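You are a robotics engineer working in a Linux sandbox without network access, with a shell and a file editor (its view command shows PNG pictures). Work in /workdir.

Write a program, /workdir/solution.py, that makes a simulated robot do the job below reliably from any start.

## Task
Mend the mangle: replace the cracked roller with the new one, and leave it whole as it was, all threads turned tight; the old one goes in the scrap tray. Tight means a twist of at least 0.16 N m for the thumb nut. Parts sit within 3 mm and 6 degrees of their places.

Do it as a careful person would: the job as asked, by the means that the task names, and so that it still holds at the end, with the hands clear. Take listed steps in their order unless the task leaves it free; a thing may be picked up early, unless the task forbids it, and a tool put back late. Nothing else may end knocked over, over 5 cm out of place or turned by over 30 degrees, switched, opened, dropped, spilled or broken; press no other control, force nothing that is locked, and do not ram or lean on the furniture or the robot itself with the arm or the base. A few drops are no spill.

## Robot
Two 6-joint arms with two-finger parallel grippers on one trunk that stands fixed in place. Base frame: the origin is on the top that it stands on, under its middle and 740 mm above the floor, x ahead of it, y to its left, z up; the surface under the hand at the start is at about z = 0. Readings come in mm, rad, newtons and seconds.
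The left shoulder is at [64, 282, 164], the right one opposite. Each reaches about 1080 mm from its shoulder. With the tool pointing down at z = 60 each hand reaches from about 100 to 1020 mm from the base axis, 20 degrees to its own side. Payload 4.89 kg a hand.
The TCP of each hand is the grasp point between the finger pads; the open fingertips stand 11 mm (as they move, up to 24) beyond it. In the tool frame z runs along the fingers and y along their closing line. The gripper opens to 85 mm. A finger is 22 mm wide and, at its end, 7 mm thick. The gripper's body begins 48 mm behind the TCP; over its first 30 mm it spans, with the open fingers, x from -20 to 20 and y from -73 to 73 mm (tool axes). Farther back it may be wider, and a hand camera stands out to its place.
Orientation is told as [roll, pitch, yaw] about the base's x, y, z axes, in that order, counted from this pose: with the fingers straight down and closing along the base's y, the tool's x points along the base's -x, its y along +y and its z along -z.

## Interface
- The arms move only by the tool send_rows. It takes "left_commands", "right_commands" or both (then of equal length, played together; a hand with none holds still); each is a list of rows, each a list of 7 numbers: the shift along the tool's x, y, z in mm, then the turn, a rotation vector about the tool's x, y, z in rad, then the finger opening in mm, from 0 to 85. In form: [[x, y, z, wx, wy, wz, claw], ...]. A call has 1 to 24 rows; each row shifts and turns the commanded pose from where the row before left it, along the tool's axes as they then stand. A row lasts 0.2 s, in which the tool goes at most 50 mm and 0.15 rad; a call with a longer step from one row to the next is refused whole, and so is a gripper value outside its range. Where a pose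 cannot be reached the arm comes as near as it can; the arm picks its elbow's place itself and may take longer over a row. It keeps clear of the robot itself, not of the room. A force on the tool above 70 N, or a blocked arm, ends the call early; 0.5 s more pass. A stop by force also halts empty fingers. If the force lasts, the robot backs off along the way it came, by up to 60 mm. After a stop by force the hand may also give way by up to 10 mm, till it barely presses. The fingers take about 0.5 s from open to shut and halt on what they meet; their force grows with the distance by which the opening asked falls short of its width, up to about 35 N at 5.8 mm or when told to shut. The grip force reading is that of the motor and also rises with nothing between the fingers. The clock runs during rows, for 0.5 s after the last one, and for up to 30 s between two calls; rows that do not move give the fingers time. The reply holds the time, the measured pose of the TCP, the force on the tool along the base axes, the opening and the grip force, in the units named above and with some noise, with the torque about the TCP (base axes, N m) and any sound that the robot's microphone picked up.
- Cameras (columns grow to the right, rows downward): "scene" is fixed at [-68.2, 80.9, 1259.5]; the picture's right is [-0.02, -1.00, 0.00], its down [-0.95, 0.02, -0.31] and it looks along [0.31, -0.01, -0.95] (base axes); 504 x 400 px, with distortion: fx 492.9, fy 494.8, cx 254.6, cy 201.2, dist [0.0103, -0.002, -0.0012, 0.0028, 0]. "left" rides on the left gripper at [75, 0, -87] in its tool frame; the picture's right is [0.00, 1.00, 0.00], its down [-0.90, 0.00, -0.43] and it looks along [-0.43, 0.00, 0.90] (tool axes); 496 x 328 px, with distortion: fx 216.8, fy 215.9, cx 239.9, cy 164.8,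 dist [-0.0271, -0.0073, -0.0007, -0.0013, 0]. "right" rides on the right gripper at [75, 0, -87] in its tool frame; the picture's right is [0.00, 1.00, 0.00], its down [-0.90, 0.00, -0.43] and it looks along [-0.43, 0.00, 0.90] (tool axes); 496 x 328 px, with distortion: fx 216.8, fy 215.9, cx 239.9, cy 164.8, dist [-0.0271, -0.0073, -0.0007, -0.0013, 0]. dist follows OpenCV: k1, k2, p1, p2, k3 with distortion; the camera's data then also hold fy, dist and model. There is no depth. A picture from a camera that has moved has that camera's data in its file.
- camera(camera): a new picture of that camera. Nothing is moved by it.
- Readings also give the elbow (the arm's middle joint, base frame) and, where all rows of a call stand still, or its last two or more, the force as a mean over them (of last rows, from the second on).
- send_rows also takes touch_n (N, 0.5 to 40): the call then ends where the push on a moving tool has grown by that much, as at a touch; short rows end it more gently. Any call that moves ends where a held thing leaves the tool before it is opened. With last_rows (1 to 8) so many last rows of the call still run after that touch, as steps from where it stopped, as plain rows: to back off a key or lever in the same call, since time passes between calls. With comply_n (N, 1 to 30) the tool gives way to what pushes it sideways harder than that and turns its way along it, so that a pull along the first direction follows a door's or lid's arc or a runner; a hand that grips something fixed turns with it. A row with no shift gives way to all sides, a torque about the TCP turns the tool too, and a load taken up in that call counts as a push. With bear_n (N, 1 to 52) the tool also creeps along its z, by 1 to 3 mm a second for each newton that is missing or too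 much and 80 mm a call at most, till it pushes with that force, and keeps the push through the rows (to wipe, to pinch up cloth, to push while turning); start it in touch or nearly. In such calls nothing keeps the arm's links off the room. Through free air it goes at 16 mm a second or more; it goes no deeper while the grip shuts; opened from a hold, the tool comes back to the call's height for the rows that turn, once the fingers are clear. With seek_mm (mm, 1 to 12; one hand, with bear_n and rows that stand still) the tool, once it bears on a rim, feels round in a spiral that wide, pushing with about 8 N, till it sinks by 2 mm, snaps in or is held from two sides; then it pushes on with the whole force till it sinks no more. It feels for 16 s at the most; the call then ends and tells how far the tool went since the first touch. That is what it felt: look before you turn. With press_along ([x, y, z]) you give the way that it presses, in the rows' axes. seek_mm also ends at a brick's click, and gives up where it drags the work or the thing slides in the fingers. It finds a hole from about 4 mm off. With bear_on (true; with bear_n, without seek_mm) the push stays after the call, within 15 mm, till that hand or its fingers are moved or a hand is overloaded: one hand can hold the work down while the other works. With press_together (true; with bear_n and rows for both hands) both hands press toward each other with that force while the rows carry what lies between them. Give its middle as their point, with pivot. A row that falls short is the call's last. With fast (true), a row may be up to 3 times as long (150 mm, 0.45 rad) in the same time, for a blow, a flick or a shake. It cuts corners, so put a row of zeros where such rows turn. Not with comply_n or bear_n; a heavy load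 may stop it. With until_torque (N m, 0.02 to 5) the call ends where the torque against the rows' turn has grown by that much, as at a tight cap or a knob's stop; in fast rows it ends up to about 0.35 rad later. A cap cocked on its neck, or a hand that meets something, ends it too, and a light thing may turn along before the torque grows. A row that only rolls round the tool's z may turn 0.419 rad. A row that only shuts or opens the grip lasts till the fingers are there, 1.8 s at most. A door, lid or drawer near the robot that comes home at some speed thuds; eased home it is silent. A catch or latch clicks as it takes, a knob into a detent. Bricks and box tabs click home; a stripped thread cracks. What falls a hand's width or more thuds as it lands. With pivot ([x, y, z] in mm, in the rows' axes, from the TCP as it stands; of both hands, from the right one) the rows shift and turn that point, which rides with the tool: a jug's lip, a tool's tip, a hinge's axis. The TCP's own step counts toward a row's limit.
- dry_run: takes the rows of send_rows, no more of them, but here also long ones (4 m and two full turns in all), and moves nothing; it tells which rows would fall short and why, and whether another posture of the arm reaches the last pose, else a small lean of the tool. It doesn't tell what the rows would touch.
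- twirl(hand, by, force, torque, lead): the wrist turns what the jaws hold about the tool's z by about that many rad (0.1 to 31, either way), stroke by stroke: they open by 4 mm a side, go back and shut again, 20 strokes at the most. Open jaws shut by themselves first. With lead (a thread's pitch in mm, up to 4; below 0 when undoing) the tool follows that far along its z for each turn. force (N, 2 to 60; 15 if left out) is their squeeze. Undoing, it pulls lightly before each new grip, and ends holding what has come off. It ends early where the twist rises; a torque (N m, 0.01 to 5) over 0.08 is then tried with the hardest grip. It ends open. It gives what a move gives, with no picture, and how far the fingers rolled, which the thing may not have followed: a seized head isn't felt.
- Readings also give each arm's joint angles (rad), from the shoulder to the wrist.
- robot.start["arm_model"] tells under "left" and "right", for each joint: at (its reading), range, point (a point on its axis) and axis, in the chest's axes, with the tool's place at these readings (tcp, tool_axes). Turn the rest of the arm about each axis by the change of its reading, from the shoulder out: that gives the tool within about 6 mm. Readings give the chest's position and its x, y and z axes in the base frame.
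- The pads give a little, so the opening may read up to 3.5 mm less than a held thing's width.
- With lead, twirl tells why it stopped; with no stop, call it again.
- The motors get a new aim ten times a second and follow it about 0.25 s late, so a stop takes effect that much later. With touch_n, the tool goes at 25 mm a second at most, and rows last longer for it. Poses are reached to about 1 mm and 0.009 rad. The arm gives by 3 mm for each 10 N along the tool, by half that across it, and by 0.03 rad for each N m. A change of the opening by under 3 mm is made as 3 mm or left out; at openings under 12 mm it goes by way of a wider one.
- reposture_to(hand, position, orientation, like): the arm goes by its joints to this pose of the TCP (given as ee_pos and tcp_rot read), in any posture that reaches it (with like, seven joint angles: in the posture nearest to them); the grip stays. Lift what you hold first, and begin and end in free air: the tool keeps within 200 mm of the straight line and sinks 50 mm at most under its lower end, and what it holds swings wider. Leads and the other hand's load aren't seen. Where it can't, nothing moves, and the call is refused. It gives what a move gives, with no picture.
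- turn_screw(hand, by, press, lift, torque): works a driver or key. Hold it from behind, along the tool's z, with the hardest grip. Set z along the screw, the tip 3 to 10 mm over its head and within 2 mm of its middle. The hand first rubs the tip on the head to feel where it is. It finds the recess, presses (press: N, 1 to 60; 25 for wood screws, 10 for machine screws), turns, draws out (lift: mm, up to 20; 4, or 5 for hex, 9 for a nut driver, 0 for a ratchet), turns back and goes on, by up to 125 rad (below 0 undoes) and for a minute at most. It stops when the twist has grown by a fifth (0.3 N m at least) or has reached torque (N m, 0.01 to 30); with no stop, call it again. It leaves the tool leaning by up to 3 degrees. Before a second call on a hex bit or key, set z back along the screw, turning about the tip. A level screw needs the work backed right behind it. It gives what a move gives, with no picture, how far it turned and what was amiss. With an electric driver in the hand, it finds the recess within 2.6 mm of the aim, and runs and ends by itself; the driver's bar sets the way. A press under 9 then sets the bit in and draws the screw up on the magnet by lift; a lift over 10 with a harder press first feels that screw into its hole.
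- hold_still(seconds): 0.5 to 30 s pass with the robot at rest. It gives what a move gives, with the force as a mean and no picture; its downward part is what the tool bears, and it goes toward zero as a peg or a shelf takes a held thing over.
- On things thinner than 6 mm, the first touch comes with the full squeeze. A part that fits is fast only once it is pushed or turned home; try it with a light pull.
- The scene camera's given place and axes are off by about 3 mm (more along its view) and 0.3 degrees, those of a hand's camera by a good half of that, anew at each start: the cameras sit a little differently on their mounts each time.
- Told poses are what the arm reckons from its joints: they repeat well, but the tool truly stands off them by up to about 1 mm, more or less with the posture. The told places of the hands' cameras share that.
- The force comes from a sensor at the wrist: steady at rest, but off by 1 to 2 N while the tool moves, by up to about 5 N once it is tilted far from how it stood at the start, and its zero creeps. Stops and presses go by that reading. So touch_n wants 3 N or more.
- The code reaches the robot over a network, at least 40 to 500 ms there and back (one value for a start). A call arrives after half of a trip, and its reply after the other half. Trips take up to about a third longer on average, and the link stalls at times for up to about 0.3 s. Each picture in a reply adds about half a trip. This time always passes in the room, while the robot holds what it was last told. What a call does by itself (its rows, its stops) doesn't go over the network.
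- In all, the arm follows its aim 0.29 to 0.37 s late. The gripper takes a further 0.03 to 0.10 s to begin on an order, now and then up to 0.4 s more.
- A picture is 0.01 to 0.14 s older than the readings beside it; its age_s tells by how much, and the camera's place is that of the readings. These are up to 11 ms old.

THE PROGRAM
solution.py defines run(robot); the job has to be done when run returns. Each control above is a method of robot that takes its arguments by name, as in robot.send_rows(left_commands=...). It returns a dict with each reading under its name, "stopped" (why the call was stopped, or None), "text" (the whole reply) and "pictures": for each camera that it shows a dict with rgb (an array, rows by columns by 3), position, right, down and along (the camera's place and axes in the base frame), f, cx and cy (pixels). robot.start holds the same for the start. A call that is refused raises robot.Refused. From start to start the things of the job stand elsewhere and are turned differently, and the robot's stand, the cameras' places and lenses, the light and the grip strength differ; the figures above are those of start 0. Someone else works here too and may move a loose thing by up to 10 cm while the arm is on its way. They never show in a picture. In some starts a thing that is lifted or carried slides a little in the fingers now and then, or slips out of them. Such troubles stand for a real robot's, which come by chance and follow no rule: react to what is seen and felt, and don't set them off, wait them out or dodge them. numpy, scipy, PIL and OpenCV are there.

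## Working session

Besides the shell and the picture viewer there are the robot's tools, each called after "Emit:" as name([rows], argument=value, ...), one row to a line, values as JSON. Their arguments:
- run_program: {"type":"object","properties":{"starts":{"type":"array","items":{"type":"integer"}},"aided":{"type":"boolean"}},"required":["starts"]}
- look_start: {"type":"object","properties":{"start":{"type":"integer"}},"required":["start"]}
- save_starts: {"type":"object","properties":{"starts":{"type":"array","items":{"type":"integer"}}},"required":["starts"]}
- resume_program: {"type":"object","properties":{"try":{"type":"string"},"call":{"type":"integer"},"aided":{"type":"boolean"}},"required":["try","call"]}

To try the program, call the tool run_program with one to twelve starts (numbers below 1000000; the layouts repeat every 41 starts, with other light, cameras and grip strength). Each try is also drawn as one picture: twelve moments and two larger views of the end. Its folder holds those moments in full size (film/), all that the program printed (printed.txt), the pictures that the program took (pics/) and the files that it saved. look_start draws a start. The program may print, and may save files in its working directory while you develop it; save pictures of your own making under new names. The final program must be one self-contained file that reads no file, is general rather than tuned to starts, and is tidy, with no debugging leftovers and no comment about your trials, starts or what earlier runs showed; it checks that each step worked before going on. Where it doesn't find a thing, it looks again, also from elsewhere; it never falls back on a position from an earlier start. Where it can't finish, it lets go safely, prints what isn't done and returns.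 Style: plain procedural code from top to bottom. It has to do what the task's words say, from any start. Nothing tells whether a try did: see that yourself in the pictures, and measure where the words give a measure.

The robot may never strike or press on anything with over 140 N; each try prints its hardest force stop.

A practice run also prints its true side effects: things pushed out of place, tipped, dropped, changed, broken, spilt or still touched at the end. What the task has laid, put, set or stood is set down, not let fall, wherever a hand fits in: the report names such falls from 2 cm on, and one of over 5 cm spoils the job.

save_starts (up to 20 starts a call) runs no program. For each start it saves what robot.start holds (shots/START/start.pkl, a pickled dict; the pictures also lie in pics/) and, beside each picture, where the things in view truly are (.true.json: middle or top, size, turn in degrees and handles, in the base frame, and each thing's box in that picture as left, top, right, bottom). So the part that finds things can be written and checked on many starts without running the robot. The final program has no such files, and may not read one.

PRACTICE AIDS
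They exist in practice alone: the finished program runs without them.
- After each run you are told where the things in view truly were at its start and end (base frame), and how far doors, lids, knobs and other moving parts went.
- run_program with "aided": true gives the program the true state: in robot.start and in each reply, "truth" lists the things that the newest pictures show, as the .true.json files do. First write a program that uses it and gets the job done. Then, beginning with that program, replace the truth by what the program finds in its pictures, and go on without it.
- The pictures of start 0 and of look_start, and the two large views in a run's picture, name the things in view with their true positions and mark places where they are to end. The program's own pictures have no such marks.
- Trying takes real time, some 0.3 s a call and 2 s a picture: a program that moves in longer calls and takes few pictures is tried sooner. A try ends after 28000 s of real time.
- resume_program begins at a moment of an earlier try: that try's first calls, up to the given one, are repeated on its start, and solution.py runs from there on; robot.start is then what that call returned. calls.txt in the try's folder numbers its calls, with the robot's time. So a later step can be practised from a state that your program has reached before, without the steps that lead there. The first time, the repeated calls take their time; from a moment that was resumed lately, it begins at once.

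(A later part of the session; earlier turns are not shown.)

View /workdir/dev/m0.png

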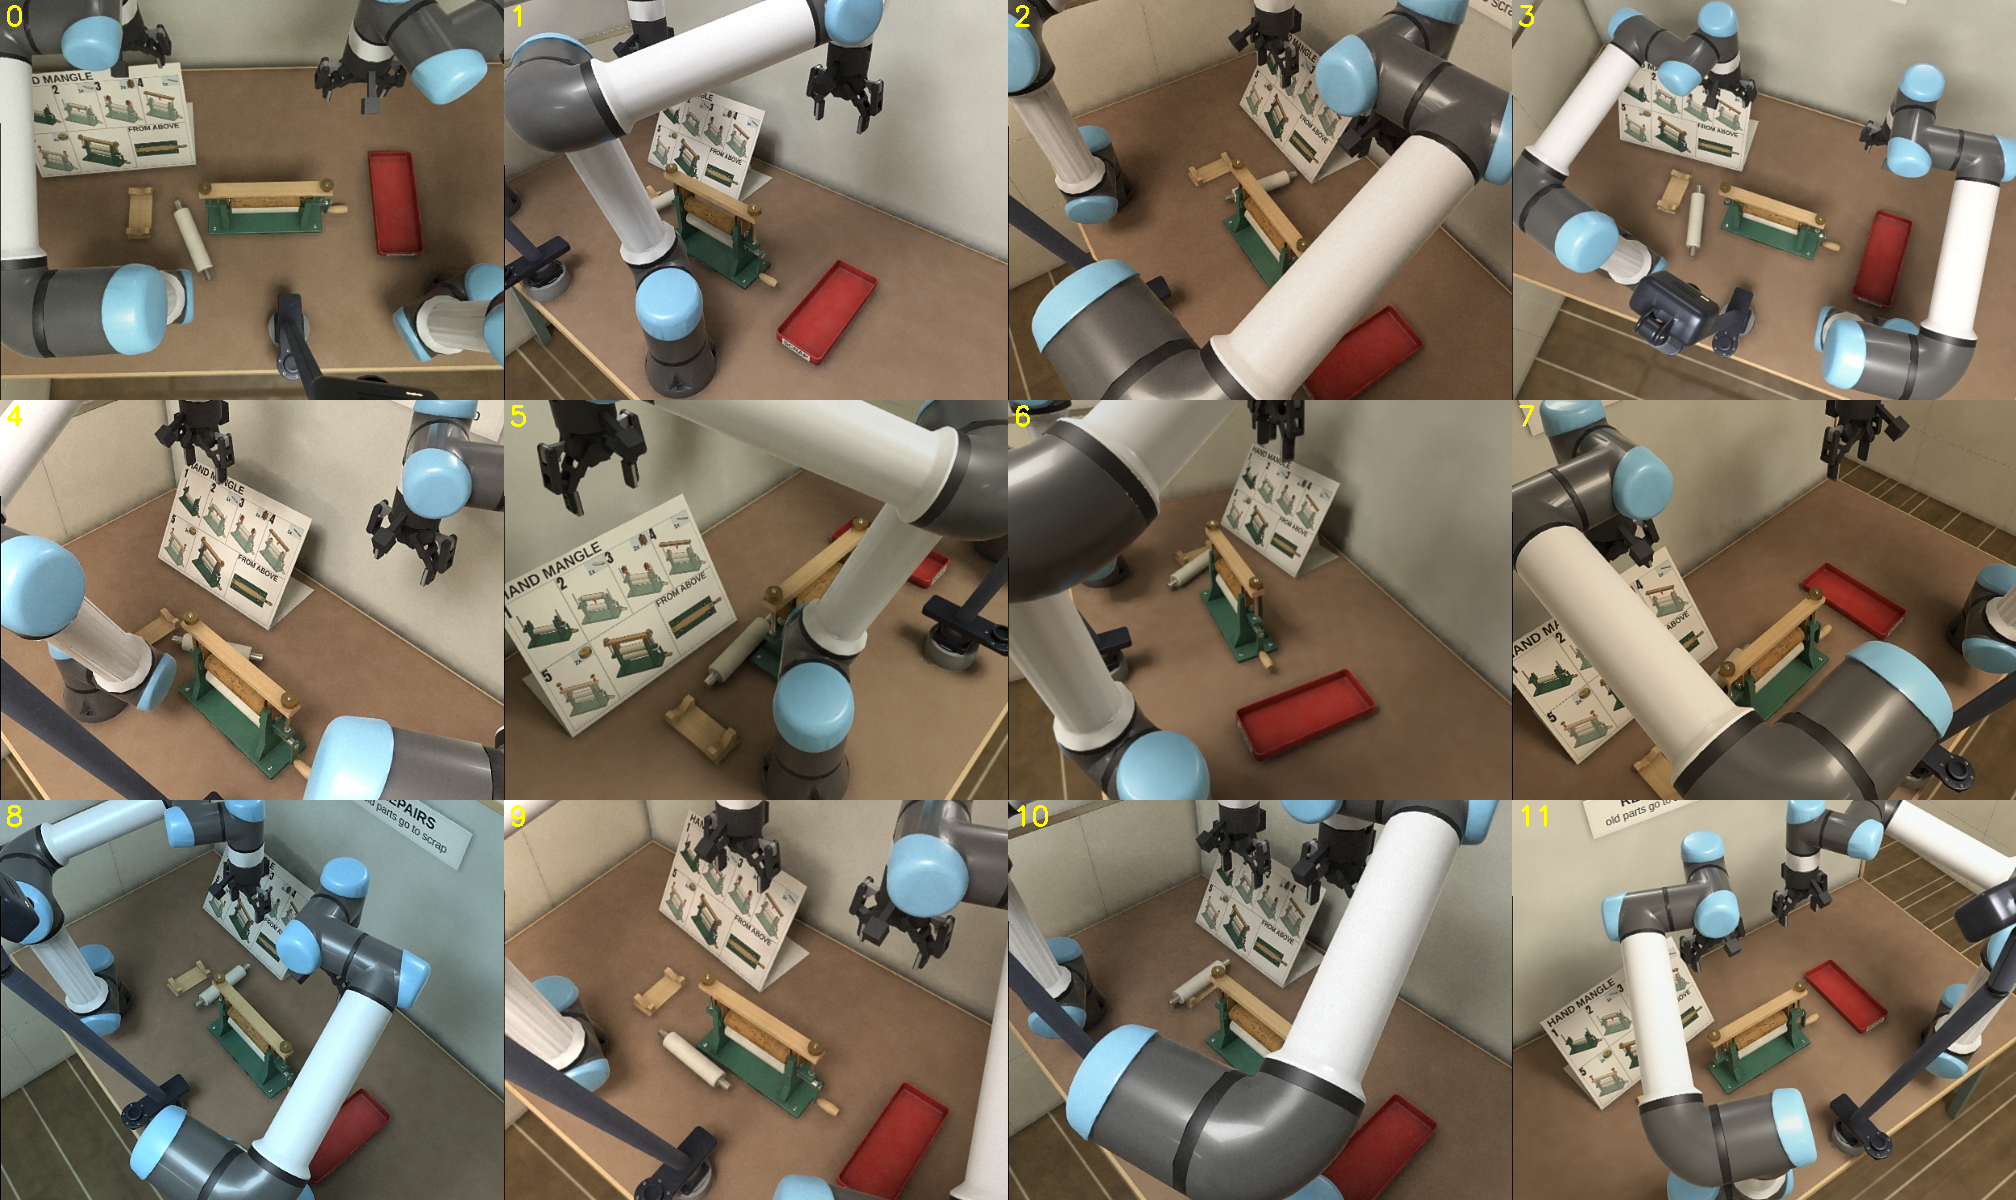

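View /workdir/dev/m1.png

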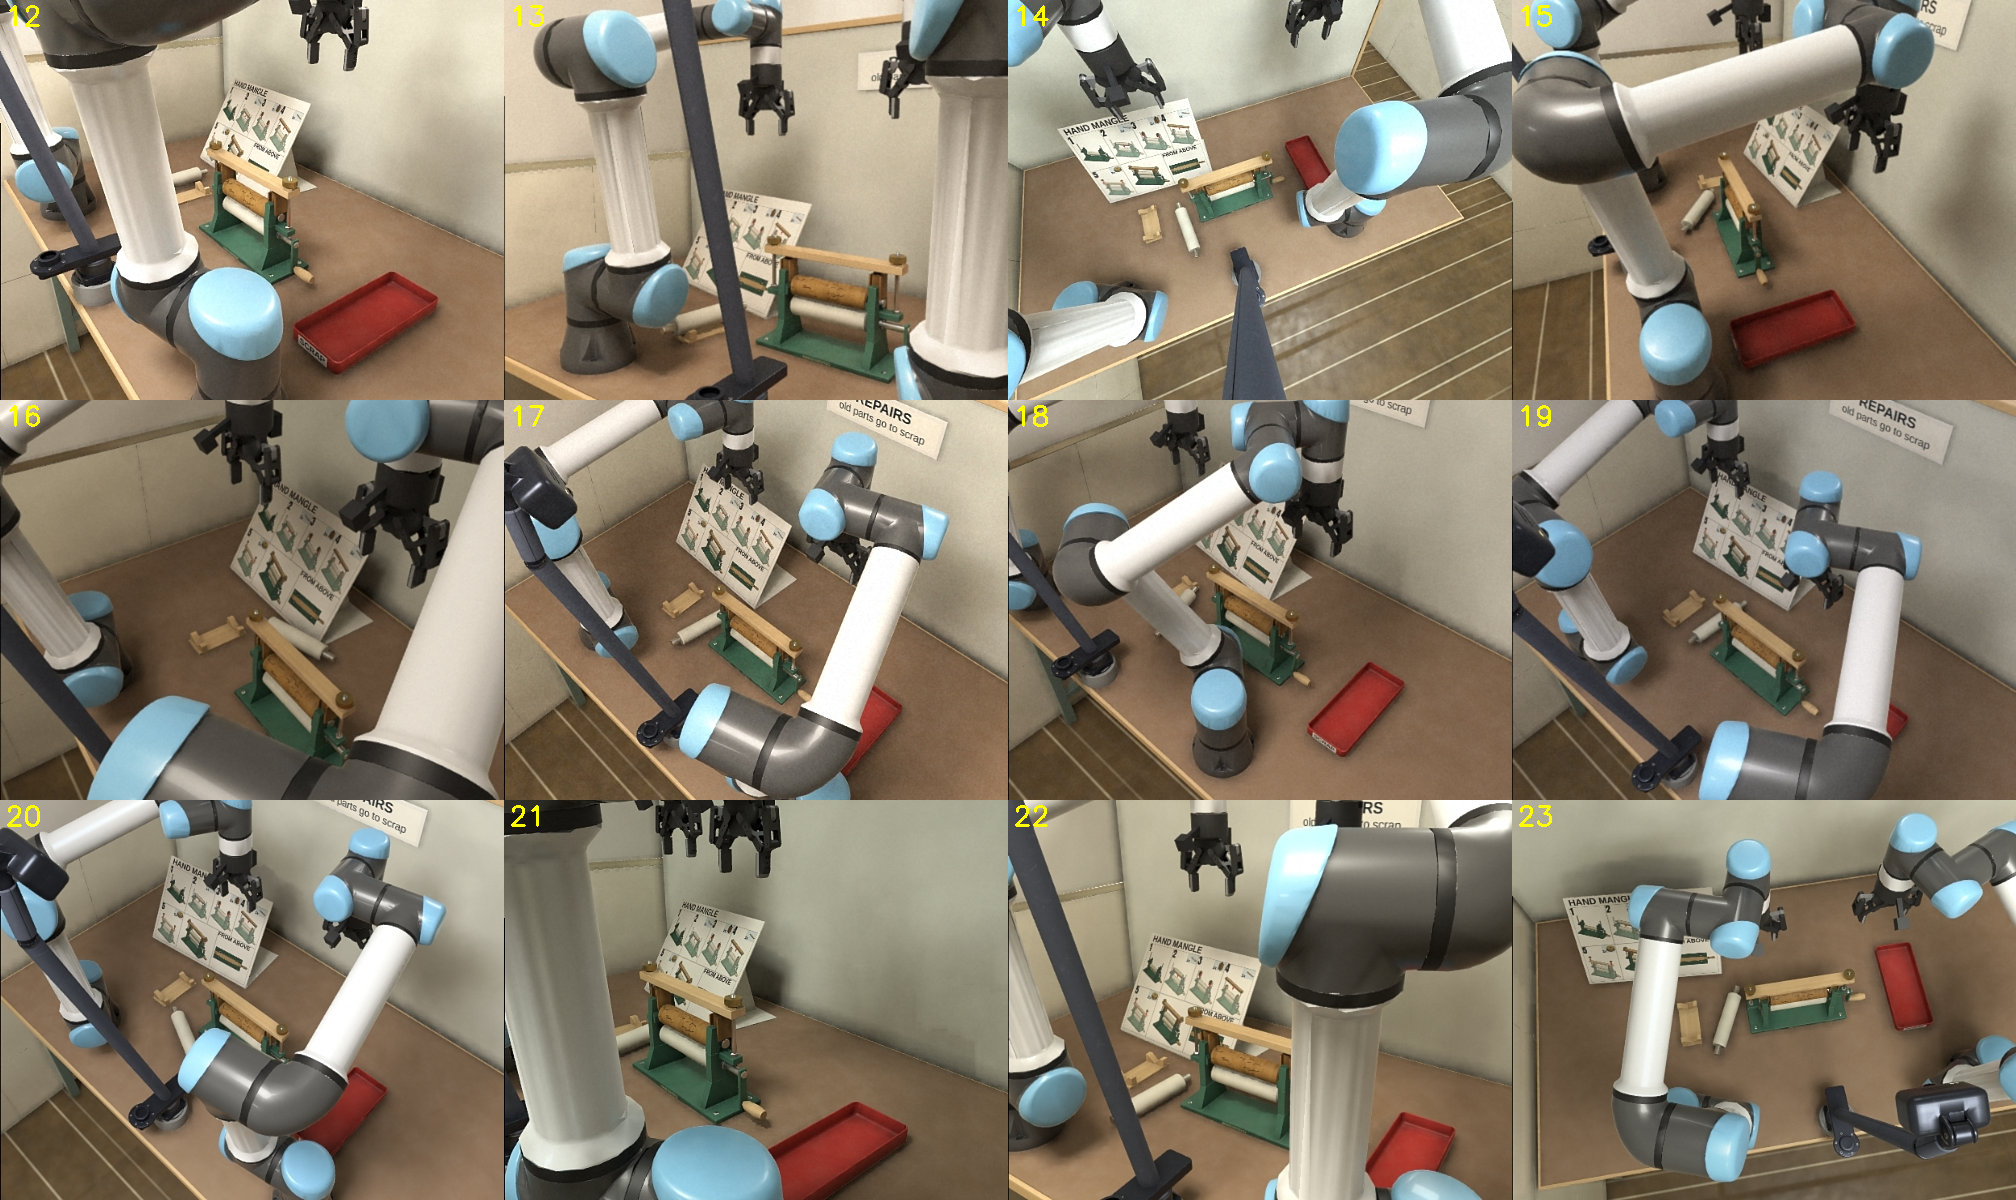

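View /workdir/dev/m2.png

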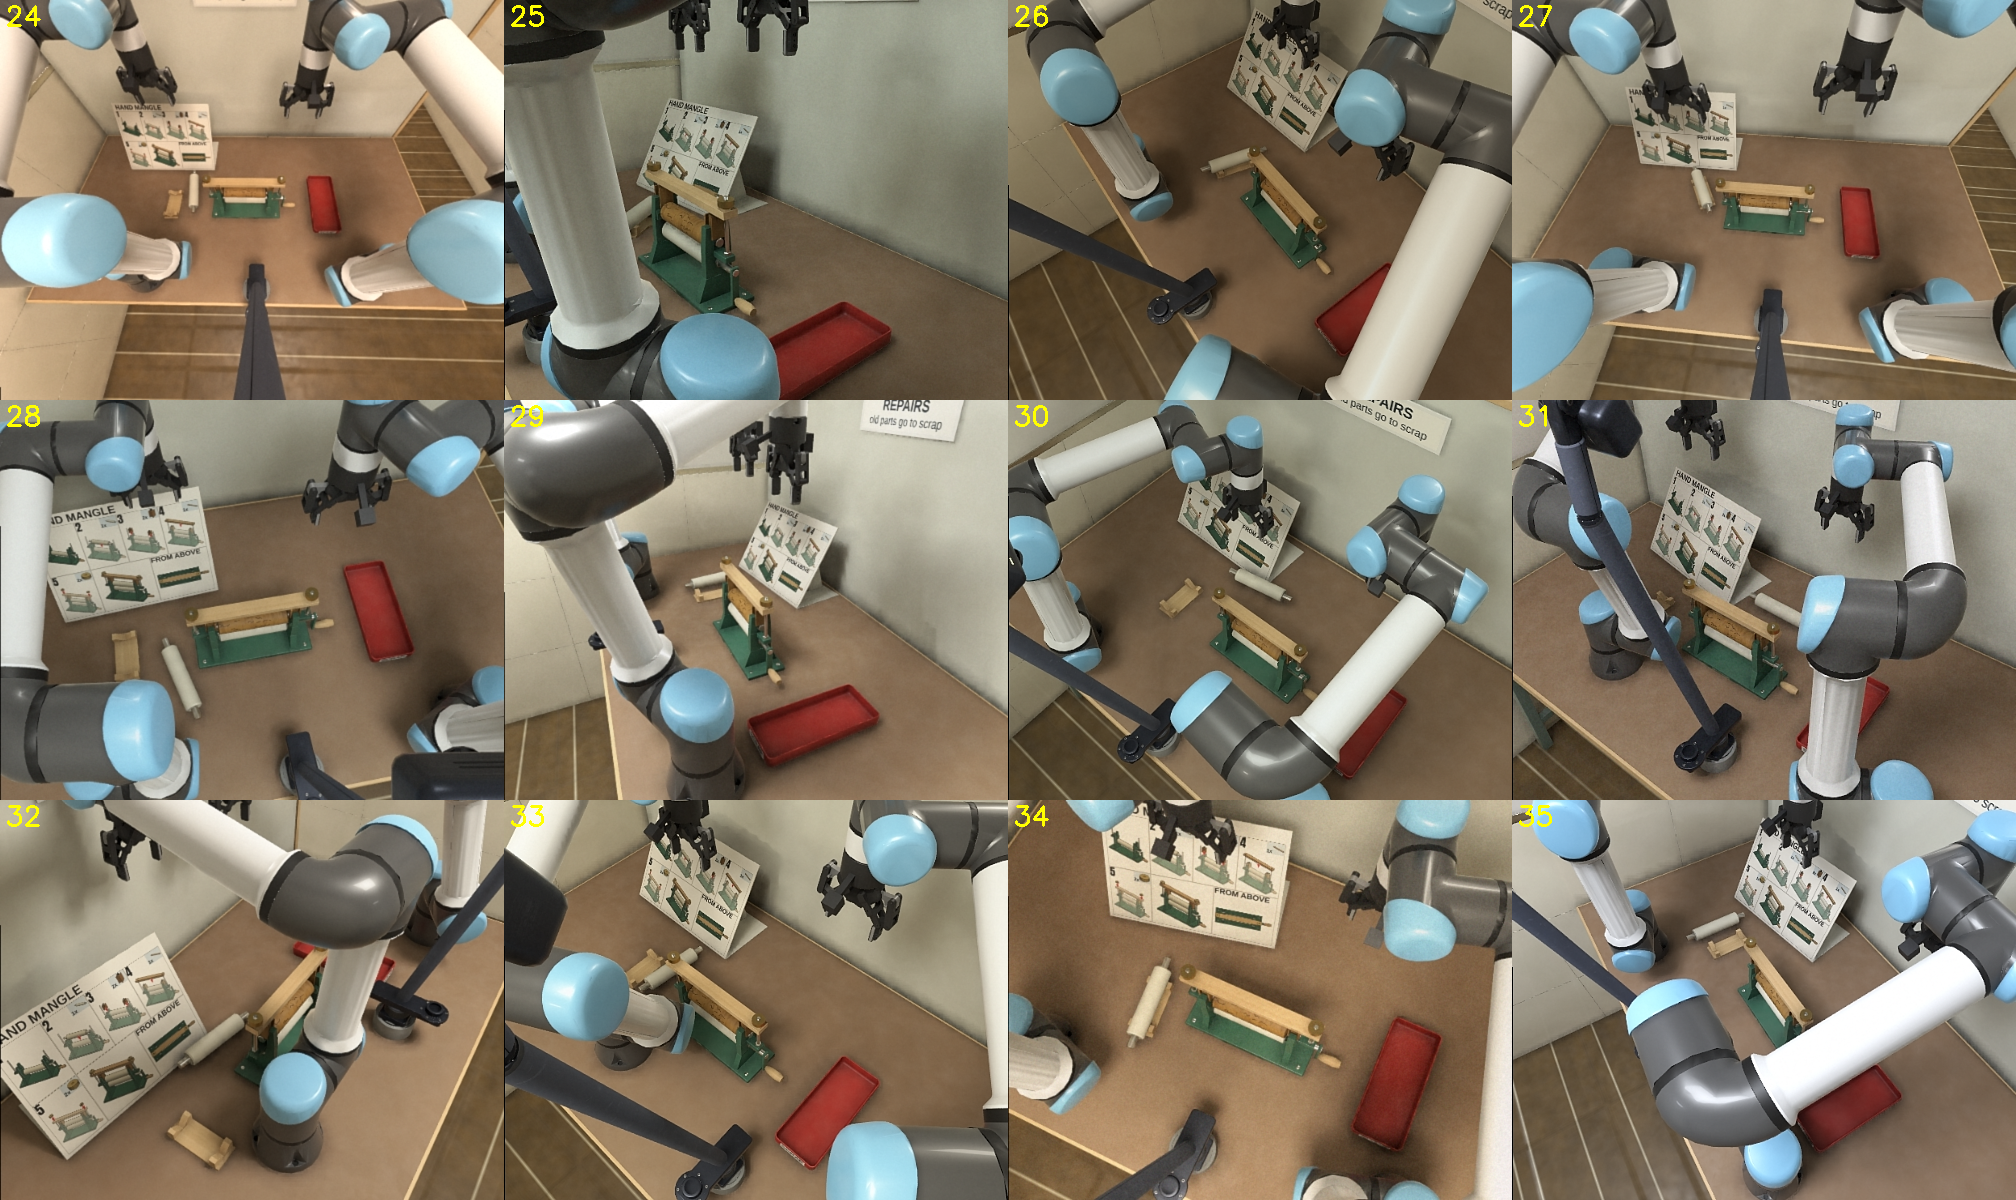

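```bash
cd /workdir; cat > dev/lib0.py <<'E'
import numpy as np, cv2, pickle, time
from scipy.spatial.transform import Rotation as Rot
R0=np.diag([-1.,1.,-1.])
S={}
def ori(roll=0,pitch=0,yaw=0):
    return Rot.from_euler('xyz',[roll,pitch,yaw]).as_matrix()@R0
def pose(h):
    r=S['r']; return np.array(r[h+'_ee_pos'],float), ori(*r[h+'_tcp_rot'])
def note(r):
    S['r']=r; return r
def brief(h,tag=''):
    r=S['r']
    print(tag,'t',r['t'],h,r[h+'_ee_pos'],r[h+'_tcp_rot'],'F',r[h+'_wrist_force'],'T',r[h+'_ft_torque'],'op',r[h+'_opening'],r[h+'_grip_force'],'stop',r['stopped'])
def rows_to(p0,Ra,p1,Rb,claw,step=45,turn=0.14):
    w=Rot.from_matrix(Ra.T@Rb).as_rotvec()
    n=max(1,int(np.ceil(max(np.linalg.norm(p1-p0)/step,np.linalg.norm(w)/turn))))
    rows=[];R=Ra
    for i in range(n):
        rows.append([*map(float,R.T@(p1-p0)/n),*map(float,w/n),float(claw)])
        R=R@Rot.from_rotvec(w/n).as_matrix()
    return rows
def move(h,p,R=None,claw=None,step=45,**kw):
    p0,Ra=pose(h)
    if R is None:R=Ra
    if claw is None: claw=S.get(h+'claw',85)
    S[h+'claw']=claw
    rows=rows_to(p0,Ra,np.array(p,float),R,claw,step)
    for i in range(0,len(rows),24):
        r=note(S['robot'].send_rows(**{h+'_commands':rows[i:i+24]},**kw))
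        if r['stopped']: break
    return r
def snap(c,name=None):
    r=S['robot'].camera(camera=c)
    pic=r['pictures'][c]
    if name: pickle.dump((pic,r.get('truth')),open(name+'.pkl','wb'))
    return pic
def begin(robot):
    S['robot']=robot; S['r']=robot.start
def cam_pose(cp,target,yaw):
    """tool pose with the camera at cp looking at target; yaw = heading"""
    d=np.array(target,float)-np.array(cp,float); d/=np.linalg.norm(d)
    el=np.arccos(-d[2]); yaw=np.arctan2(d[1],d[0]) if yaw is None else yaw
    R=ori(0,-(el-0.445),yaw)
    return np.array(cp,float)-R@np.array([75,0,-87.]),R
E
cat dev/lib0.py > solution.py; cat >> solution.py <<'E'
def run(robot):
    begin(robot)
    print(robot.start.get('truth'))
    r=move('left',[420,400,450]); print(r['text']); print(r.keys(), r['pictures'].keys())
    # leaflet
    p,R=cam_pose([300,440,300],[500,445,133],None); r=move('left',p,R); brief('left'); print(p)
    snap('left','leaf')
    move('left',[420,500,450],ori())
    r=move('right',[340,-87,300],ori()); brief('right'); snap('right','a')
    r=move('right',[298,-87,260],ori()); brief('right'); snap('right','b')
    r=move('right',[298,50,260],ori()); brief('right'); snap('right','c')
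    r=move('right',[298,50,330],ori()); 
    p,R=cam_pose([130,0,280],[298,0,140],None); r=move('right',p,R); brief('right'); print(p); snap('right','d')
    r=move('right',[298,-100,400],ori()); 
    p,R=cam_pose([298,-290,280],[298,-80,140],None); r=move('right',p,R); brief('right'); print(p); snap('right','e')
    p,R=cam_pose([400,-270,250],[298,-80,140],None); r=move('right',p,R); brief('right'); print(p); snap('right','f')
    print(r['text'])
E
```

```text
(no output)
```

Emit:
run_program(starts=[0], aided=true)

```text
start 0: the program ran to its end; ended at 19 s after 18 calls; force stops 0; side effects: none; picture: runs/005_start0/film.png
truly, at the start (base frame, mm): new roller middle [227.0, 237.0, 21.0], turned 23.0 degrees; bearing block middle [298.0, 150.0, 166.0], turned -90.0 degrees; bearing block middle [298.0, -50.0, 166.0], turned -90.0 degrees; yoke bar middle [297.0, 50.0, 201.0], turned -90.0 degrees; thumb nut middle [298.0, 187.0, 217.0], turned -90.0 degrees; thumb nut middle [298.0, -87.0, 217.0], turned -90.0 degrees; cracked roller middle [299.0, 50.0, 130.0], turned -90.0 degrees; scrap top [318.0, -295.0, 4.0], turned -90.0 degrees; mangle leaflet middle [524.0, 450.0, 133.0], turned -86.0 degrees; cranked lower roller middle [298.0, 31.0, 84.0], turned to 0.0 degrees (shut 0.0, open 360.0)
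truly, at the end (base frame, mm): new roller middle [227.0, 237.0, 21.0], turned 23.0 degrees; bearing block middle [298.0, 150.0, 166.0], turned -90.0 degrees; bearing block middle [298.0, -50.0, 166.0], turned -90.0 degrees; yoke bar middle [297.0, 50.0, 201.0], turned -90.0 degrees; thumb nut middle [298.0, 187.0, 217.0], turned -90.0 degrees; thumb nut middle [298.0, -87.0, 217.0], turned -90.0 degrees; cracked roller middle [299.0, 50.0, 130.0], turned -90.0 degrees; scrap top [318.0, -295.0, 4.0], turned -90.0 degrees; cranked lower roller middle [298.0, 31.0, 84.0], turned to 0.0 degrees (shut 0.0, open 360.0); scrap tray middle [318.0, -295.0, 15.0], turned -90.0 degrees; mangle leaflet middle [524.0, 450.0, 133.0], turned -86.0 degrees
truly, parts that move: cranked lower roller turns from 0 (shut) to 360 (open) degrees: 0 at the start, 0 to 0 on the way, 0 at the end
ght_grip_force: 0.1
right_joint angles: [0.485, -0.089, 0.0, 1.285, 1.196, 1.571, 0.485]
right_elbow: [22.9, -431.1, 587.0]
left joints allow a turn about the tool's z of: [2.618, -3.316]
chest position: [0.1, -0.0, 164.0]
chest axes: [[1.0, 0.0001, 0.0], [-0.0001, 1.0, 0.0], [0.0, 0.0, 1.0]]
dict_keys(['stopped', 'text', 't', 'left_ee_pos', 'left_tcp_rot', 'left_wrist_force', 'left_ft_torque', 'left_opening', 'left_grip_force', 'left_joint angles', 'left_elbow', 'right_ee_pos', 'right_tcp_rot', 'right_wrist_force', 'right_ft_torque', 'right_opening', 'right_grip_force', 'right_joint angles', 'right_elbow', "left joints allow a turn about the tool's z of", 'chest position', 'chest axes', 'truth', 'pictures']) dict_keys([])
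 t 3.0 left [404.0, 443.7, 252.2] [0.002, -0.428, 0.021] F [0.7, -0.8, 0.8] T [0.11, 0.13, 0.06] op 85.1 0.0 stop None
[404.41850937 442.61046273 252.20920188]
 t 6.6 right [339.9, -87.1, 300.4] [-0.002, 0.0, 0.0] F [-0.3, -0.1, 0.4] T [0.02, -0.05, 0.01] op 85.1 0.1 stop None
 t 7.9 right [298.0, -86.0, 260.2] [0.0, -0.002, -0.002] F [0.4, 0.0, 0.2] T [0.02, 0.08, 0.03] op 85.1 0.1 stop None
 t 9.8 right [297.5, 50.0, 260.3] [-0.002, 0.0, 0.0] F [0.1, -0.9, 0.3] T [0.14, 0.03, 0.01] op 85.1 0.1 stop None
 t 12.5 right [234.1, 0.1, 231.8] [0.004, -0.433, -0.002] F [-0.4, 0.0, 0.5] T [0.0, 0.01, 0.02] op 85.1 0.1 stop None
[234.49072295   0.         232.29581971]
 t 17.5 right [297.1, -181.1, 243.2] [0.004, -0.539, 1.564] F [-0.1, -1.4, -0.4] T [0.18, 0.01, 0.05] op 85.1 0.1 stop None
[ 298.         -181.02184233  243.69901996]
 t 19.1 right [347.2, -171.3, 226.7] [0.005, -0.658, 2.061] F [0.3, -1.1, -1.0] T [0.16, 0.08, 0.04] op 85.1 0.0 stop None
[ 346.80971066 -170.92004926  226.59152969]
t: 19.1
left_ee_pos: [419.7, 499.0, 450.4]
left_tcp_rot: [0.004, -0.004, 0.003]
left_wrist_force: [0.5, -0.5, -0.5]
left_ft_torque: [0.06, 0.08, 0.0]
left_opening: 85.1
left_grip_force: 0.1
left_joint angles: [-0.588, -0.311, 0.0, 1.56, 1.255, 1.571, -0.583]
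left_elbow: [-43.9, 342.0, 569.1]
right_ee_pos: [347.2, -171.3, 226.7]
right_tcp_rot: [0.005, -0.658, 2.061]
right_wrist_force: [0.3, -1.1, -1.0]
right_ft_torque: [0.16, 0.08, 0.04]
right_opening: 85.1
right_grip_force: 0.0
right_joint angles: [-0.044, -0.272, 0.0, 2.149, 1.497, 1.019, -2.215]
right_elbow: [-53.8, -408.1, 573.0]
right joints allow a turn about the tool's z of: [5.236, -0.698]
chest position: [0.1, -0.0, 164.0]
chest axes: [[1.0, 0.0001, 0.0], [-0.0001, 1.0, 0.0], [0.0, 0.0, 1.0]]
```

```bash
cd /workdir; ls -R runs/005_start0; cat runs/005_start0/calls.txt | cut -c1-200; head -c 3000 runs/005_start0/printed.txt; cat > dev/up.py <<'E'
import sys,pickle,cv2,numpy as np
out=sys.argv[1]; k=float(sys.argv[2]); ims=[]
for f in sys.argv[3:]:
    if f.endswith('.pkl'):
        p=pickle.load(open(f,'rb')); p=p[0] if isinstance(p,tuple) else p
        im=p['rgb'][:,:,::-1]
    else: im=cv2.imread(f)
    im=cv2.resize(im[::-1,::-1],None,fx=k,fy=k,interpolation=cv2.INTER_CUBIC)
    cv2.putText(im,f.split('/')[-1],(5,20),0,0.6,(0,255,255),1)
    ims.append(im)
n=max(1,int(2000//ims[0].shape[1])); n=min(n,len(ims))
while len(ims)%n: ims.append(ims[0]*0)
cv2.imwrite(out,np.vstack([np.hstack(ims[i:i+n]) for i in range(0,len(ims),n)]))
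E
```

```text
runs/005_start0:
a.pkl
b.pkl
c.pkl
calls.txt
d.pkl
e.pkl
f.pkl
film
film.png
leaf.pkl
pics
printed.txt
solution.py

runs/005_start0/film:
00_0s.png
01_0s.png
02_7s.png
03_7s.png
04_7s.png
05_13s.png
06_13s.png
07_18s.png
08_18s.png
09_18s.png
10_19s.png
11_19s.png

runs/005_start0/pics:
000_left.json
000_left.png
000_right.json
000_right.png
000_scene.json
000_scene.png
003_left.json
003_left.png
007_right.json
007_right.png
009_right.json
009_right.png
011_right.json
011_right.png
015_right.json
015_right.png
018_right.json
018_right.png
021_right.json
021_right.png
1 1.3 s send_rows
2 3.0 s send_rows
3 3.1 s camera
4 4.9 s send_rows
5 6.6 s send_rows
6 6.7 s camera
7 7.9 s send_rows
8 8.0 s camera
9 9.8 s send_rows
10 9.8 s camera
11 11.0 s send_rows
12 12.5 s send_rows
13 12.6 s camera
14 14.4 s send_rows
15 17.5 s send_rows
16 17.6 s camera
17 19.1 s send_rows
18 19.2 s camera
[{'name': 'new roller', 'centre': [227.0, 237.0, 21.0], 'size': [228.0, 42.0, 42.0], 'yaw': 23.0, 'tilt': 0, 'foot_top_z': [0.0, 42.0]}, {'name': 'bearing block', 'centre': [298.0, 150.0, 166.0], 'size': [25.0, 32.0, 54.0], 'yaw': -90.0, 'tilt': 2, 'foot_top_z': [139.0, 193.0]}, {'name': 'bearing block', 'centre': [298.0, -50.0, 166.0], 'size': [25.0, 32.0, 54.0], 'yaw': -90.0, 'tilt': 2, 'foot_top_z': [139.0, 193.0]}, {'name': 'yoke bar', 'centre': [297.0, 50.0, 201.0], 'size': [304.0, 32.0, 16.0], 'yaw': -90.0, 'tilt': 2, 'foot_top_z': [193.0, 209.0]}, {'name': 'thumb nut', 'centre': [298.0, 187.0, 217.0], 'size': [30.0, 30.0, 16.0], 'yaw': -90.0, 'tilt': 0, 'foot_top_z': [209.0, 225.0]}, {'name': 'thumb nut', 'centre': [298.0, -87.0, 217.0], 'size': [30.0, 30.0, 16.0], 'yaw': -90.0, 'tilt': 0, 'foot_top_z': [209.0, 225.0]}, {'name': 'cracked roller', 'centre': [299.0, 50.0, 130.0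], 'size': [228.0, 42.0, 42.0], 'yaw': -90.0, 'tilt': 1, 'foot_top_z': [109.0, 152.0]}, {'name': 'scrap', 'top': [318.0, -295.0, 4.0], 'size': [109.0, 274.0], 'yaw': -90.0}, {'name': 'mangle leaflet', 'centre': [524.0, 450.0, 133.0], 'size': [420.0, 193.0, 265.0], 'yaw': -86.0, 'tilt': 0, 'foot_top_z': [0.0, 265.0]}, {'name': 'cranked lower roller', 'centre': [298.0, 31.0, 84.0], 'moves': 'turns', 'axis': [0.0, -1.0, 0.0], 'pivot': [298.0, 50.0, 88.0], 'now': 0.0, 'shut_open': [0.0, 360.0]}]
t: 1.3
left_ee_pos: [419.4, 400.2, 449.5]
left_tcp_rot: [-0.005, -0.004, 0.002]
left_wrist_force: [0.7, -0.7, 0.2]
left_ft_torque: [0.09, 0.09, 0.01]
left_opening: 85.1
left_grip_force: 0.0
left_joint angles: [-0.33, -0.33, 0.0, 1.576, 1.246, 1.566, -0.328]
left_elbow: [-68.1, 369.0, 566.2]
right_ee_pos: [374.8, -102.3, 488.7]
right_tcp_rot: [0.0, 0.0, 0.0]
right_wrist_force: [0.1, 0.1, -0.3]
right_ft_torque: [-0.02, 0.01, 0.0]
right_opening: 85.1
right_grip_force: 0.1
right_joint angles: [0.485, -0.089, 0.0, 1.285, 1.196, 1.571, 0.485]
right_elbow: [22.9, -431.1, 587.0]
left joints allow a turn about the tool's z of: [2.618, -3.316]
chest position: [0.1, -0.0, 164.0]
chest axes: [[1.0, 0.0001, 0.0], [-0.0001, 1.0, 0.0], [0.0, 0.0, 1.0]]
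dict_keys(['stopped', 'text', 't', 'left_ee_pos', 'left_tcp_rot', 'left_wrist_force', 'left_ft_torque', 'left_opening', 'left_grip_force', 'left_joint angles', 'left_elbow', 'right_ee_pos', 'right_tcp_rot', 'right_wrist_force', 'right_ft_torque', 'right_opening', 'right_grip_force', 'right_joint angles', 'right_elbow', "left joints allow a turn about the tool's z of", 'chest position', 'chest axes', 'truth', 'pictures']) dict_keys([])
 t 3.0 left [404.0, 443.7, 252.2] [0.002, -0.428, 0.021] F [0.7, -0.8, 0.8] T [0.11, 0.13, 0.06] op 85.1 0.0 stop None
[404.41850937 442.61046273 252.20920188]
 t 6.6 right [339.9, -87.1, 300.4] [-0.002, 0.0, 0.0] F [-0.3, -0.1, 0.4] T [0.02, -0.05, 0.01] op 85.1 0.1 stop None
 t 7.9 right [298.0, -86.0, 260.2] [0.0, -0.002, -0.002] F [0.4, 0.0, 0.2] T [0.02, 0.08, 0.03] op 85.1 0.1 stop None
 t 9.8 right [297.5, 50.0
```

```bash
cd /workdir; d=runs/005_start0; python3 dev/up.py dev/v.png 2 $d/leaf.pkl $d/a.pkl $d/b.pkl $d/c.pkl; python3 dev/up.py dev/v2.png 2 $d/d.pkl $d/e.pkl $d/f.pkl
```

```text
(no output)
```

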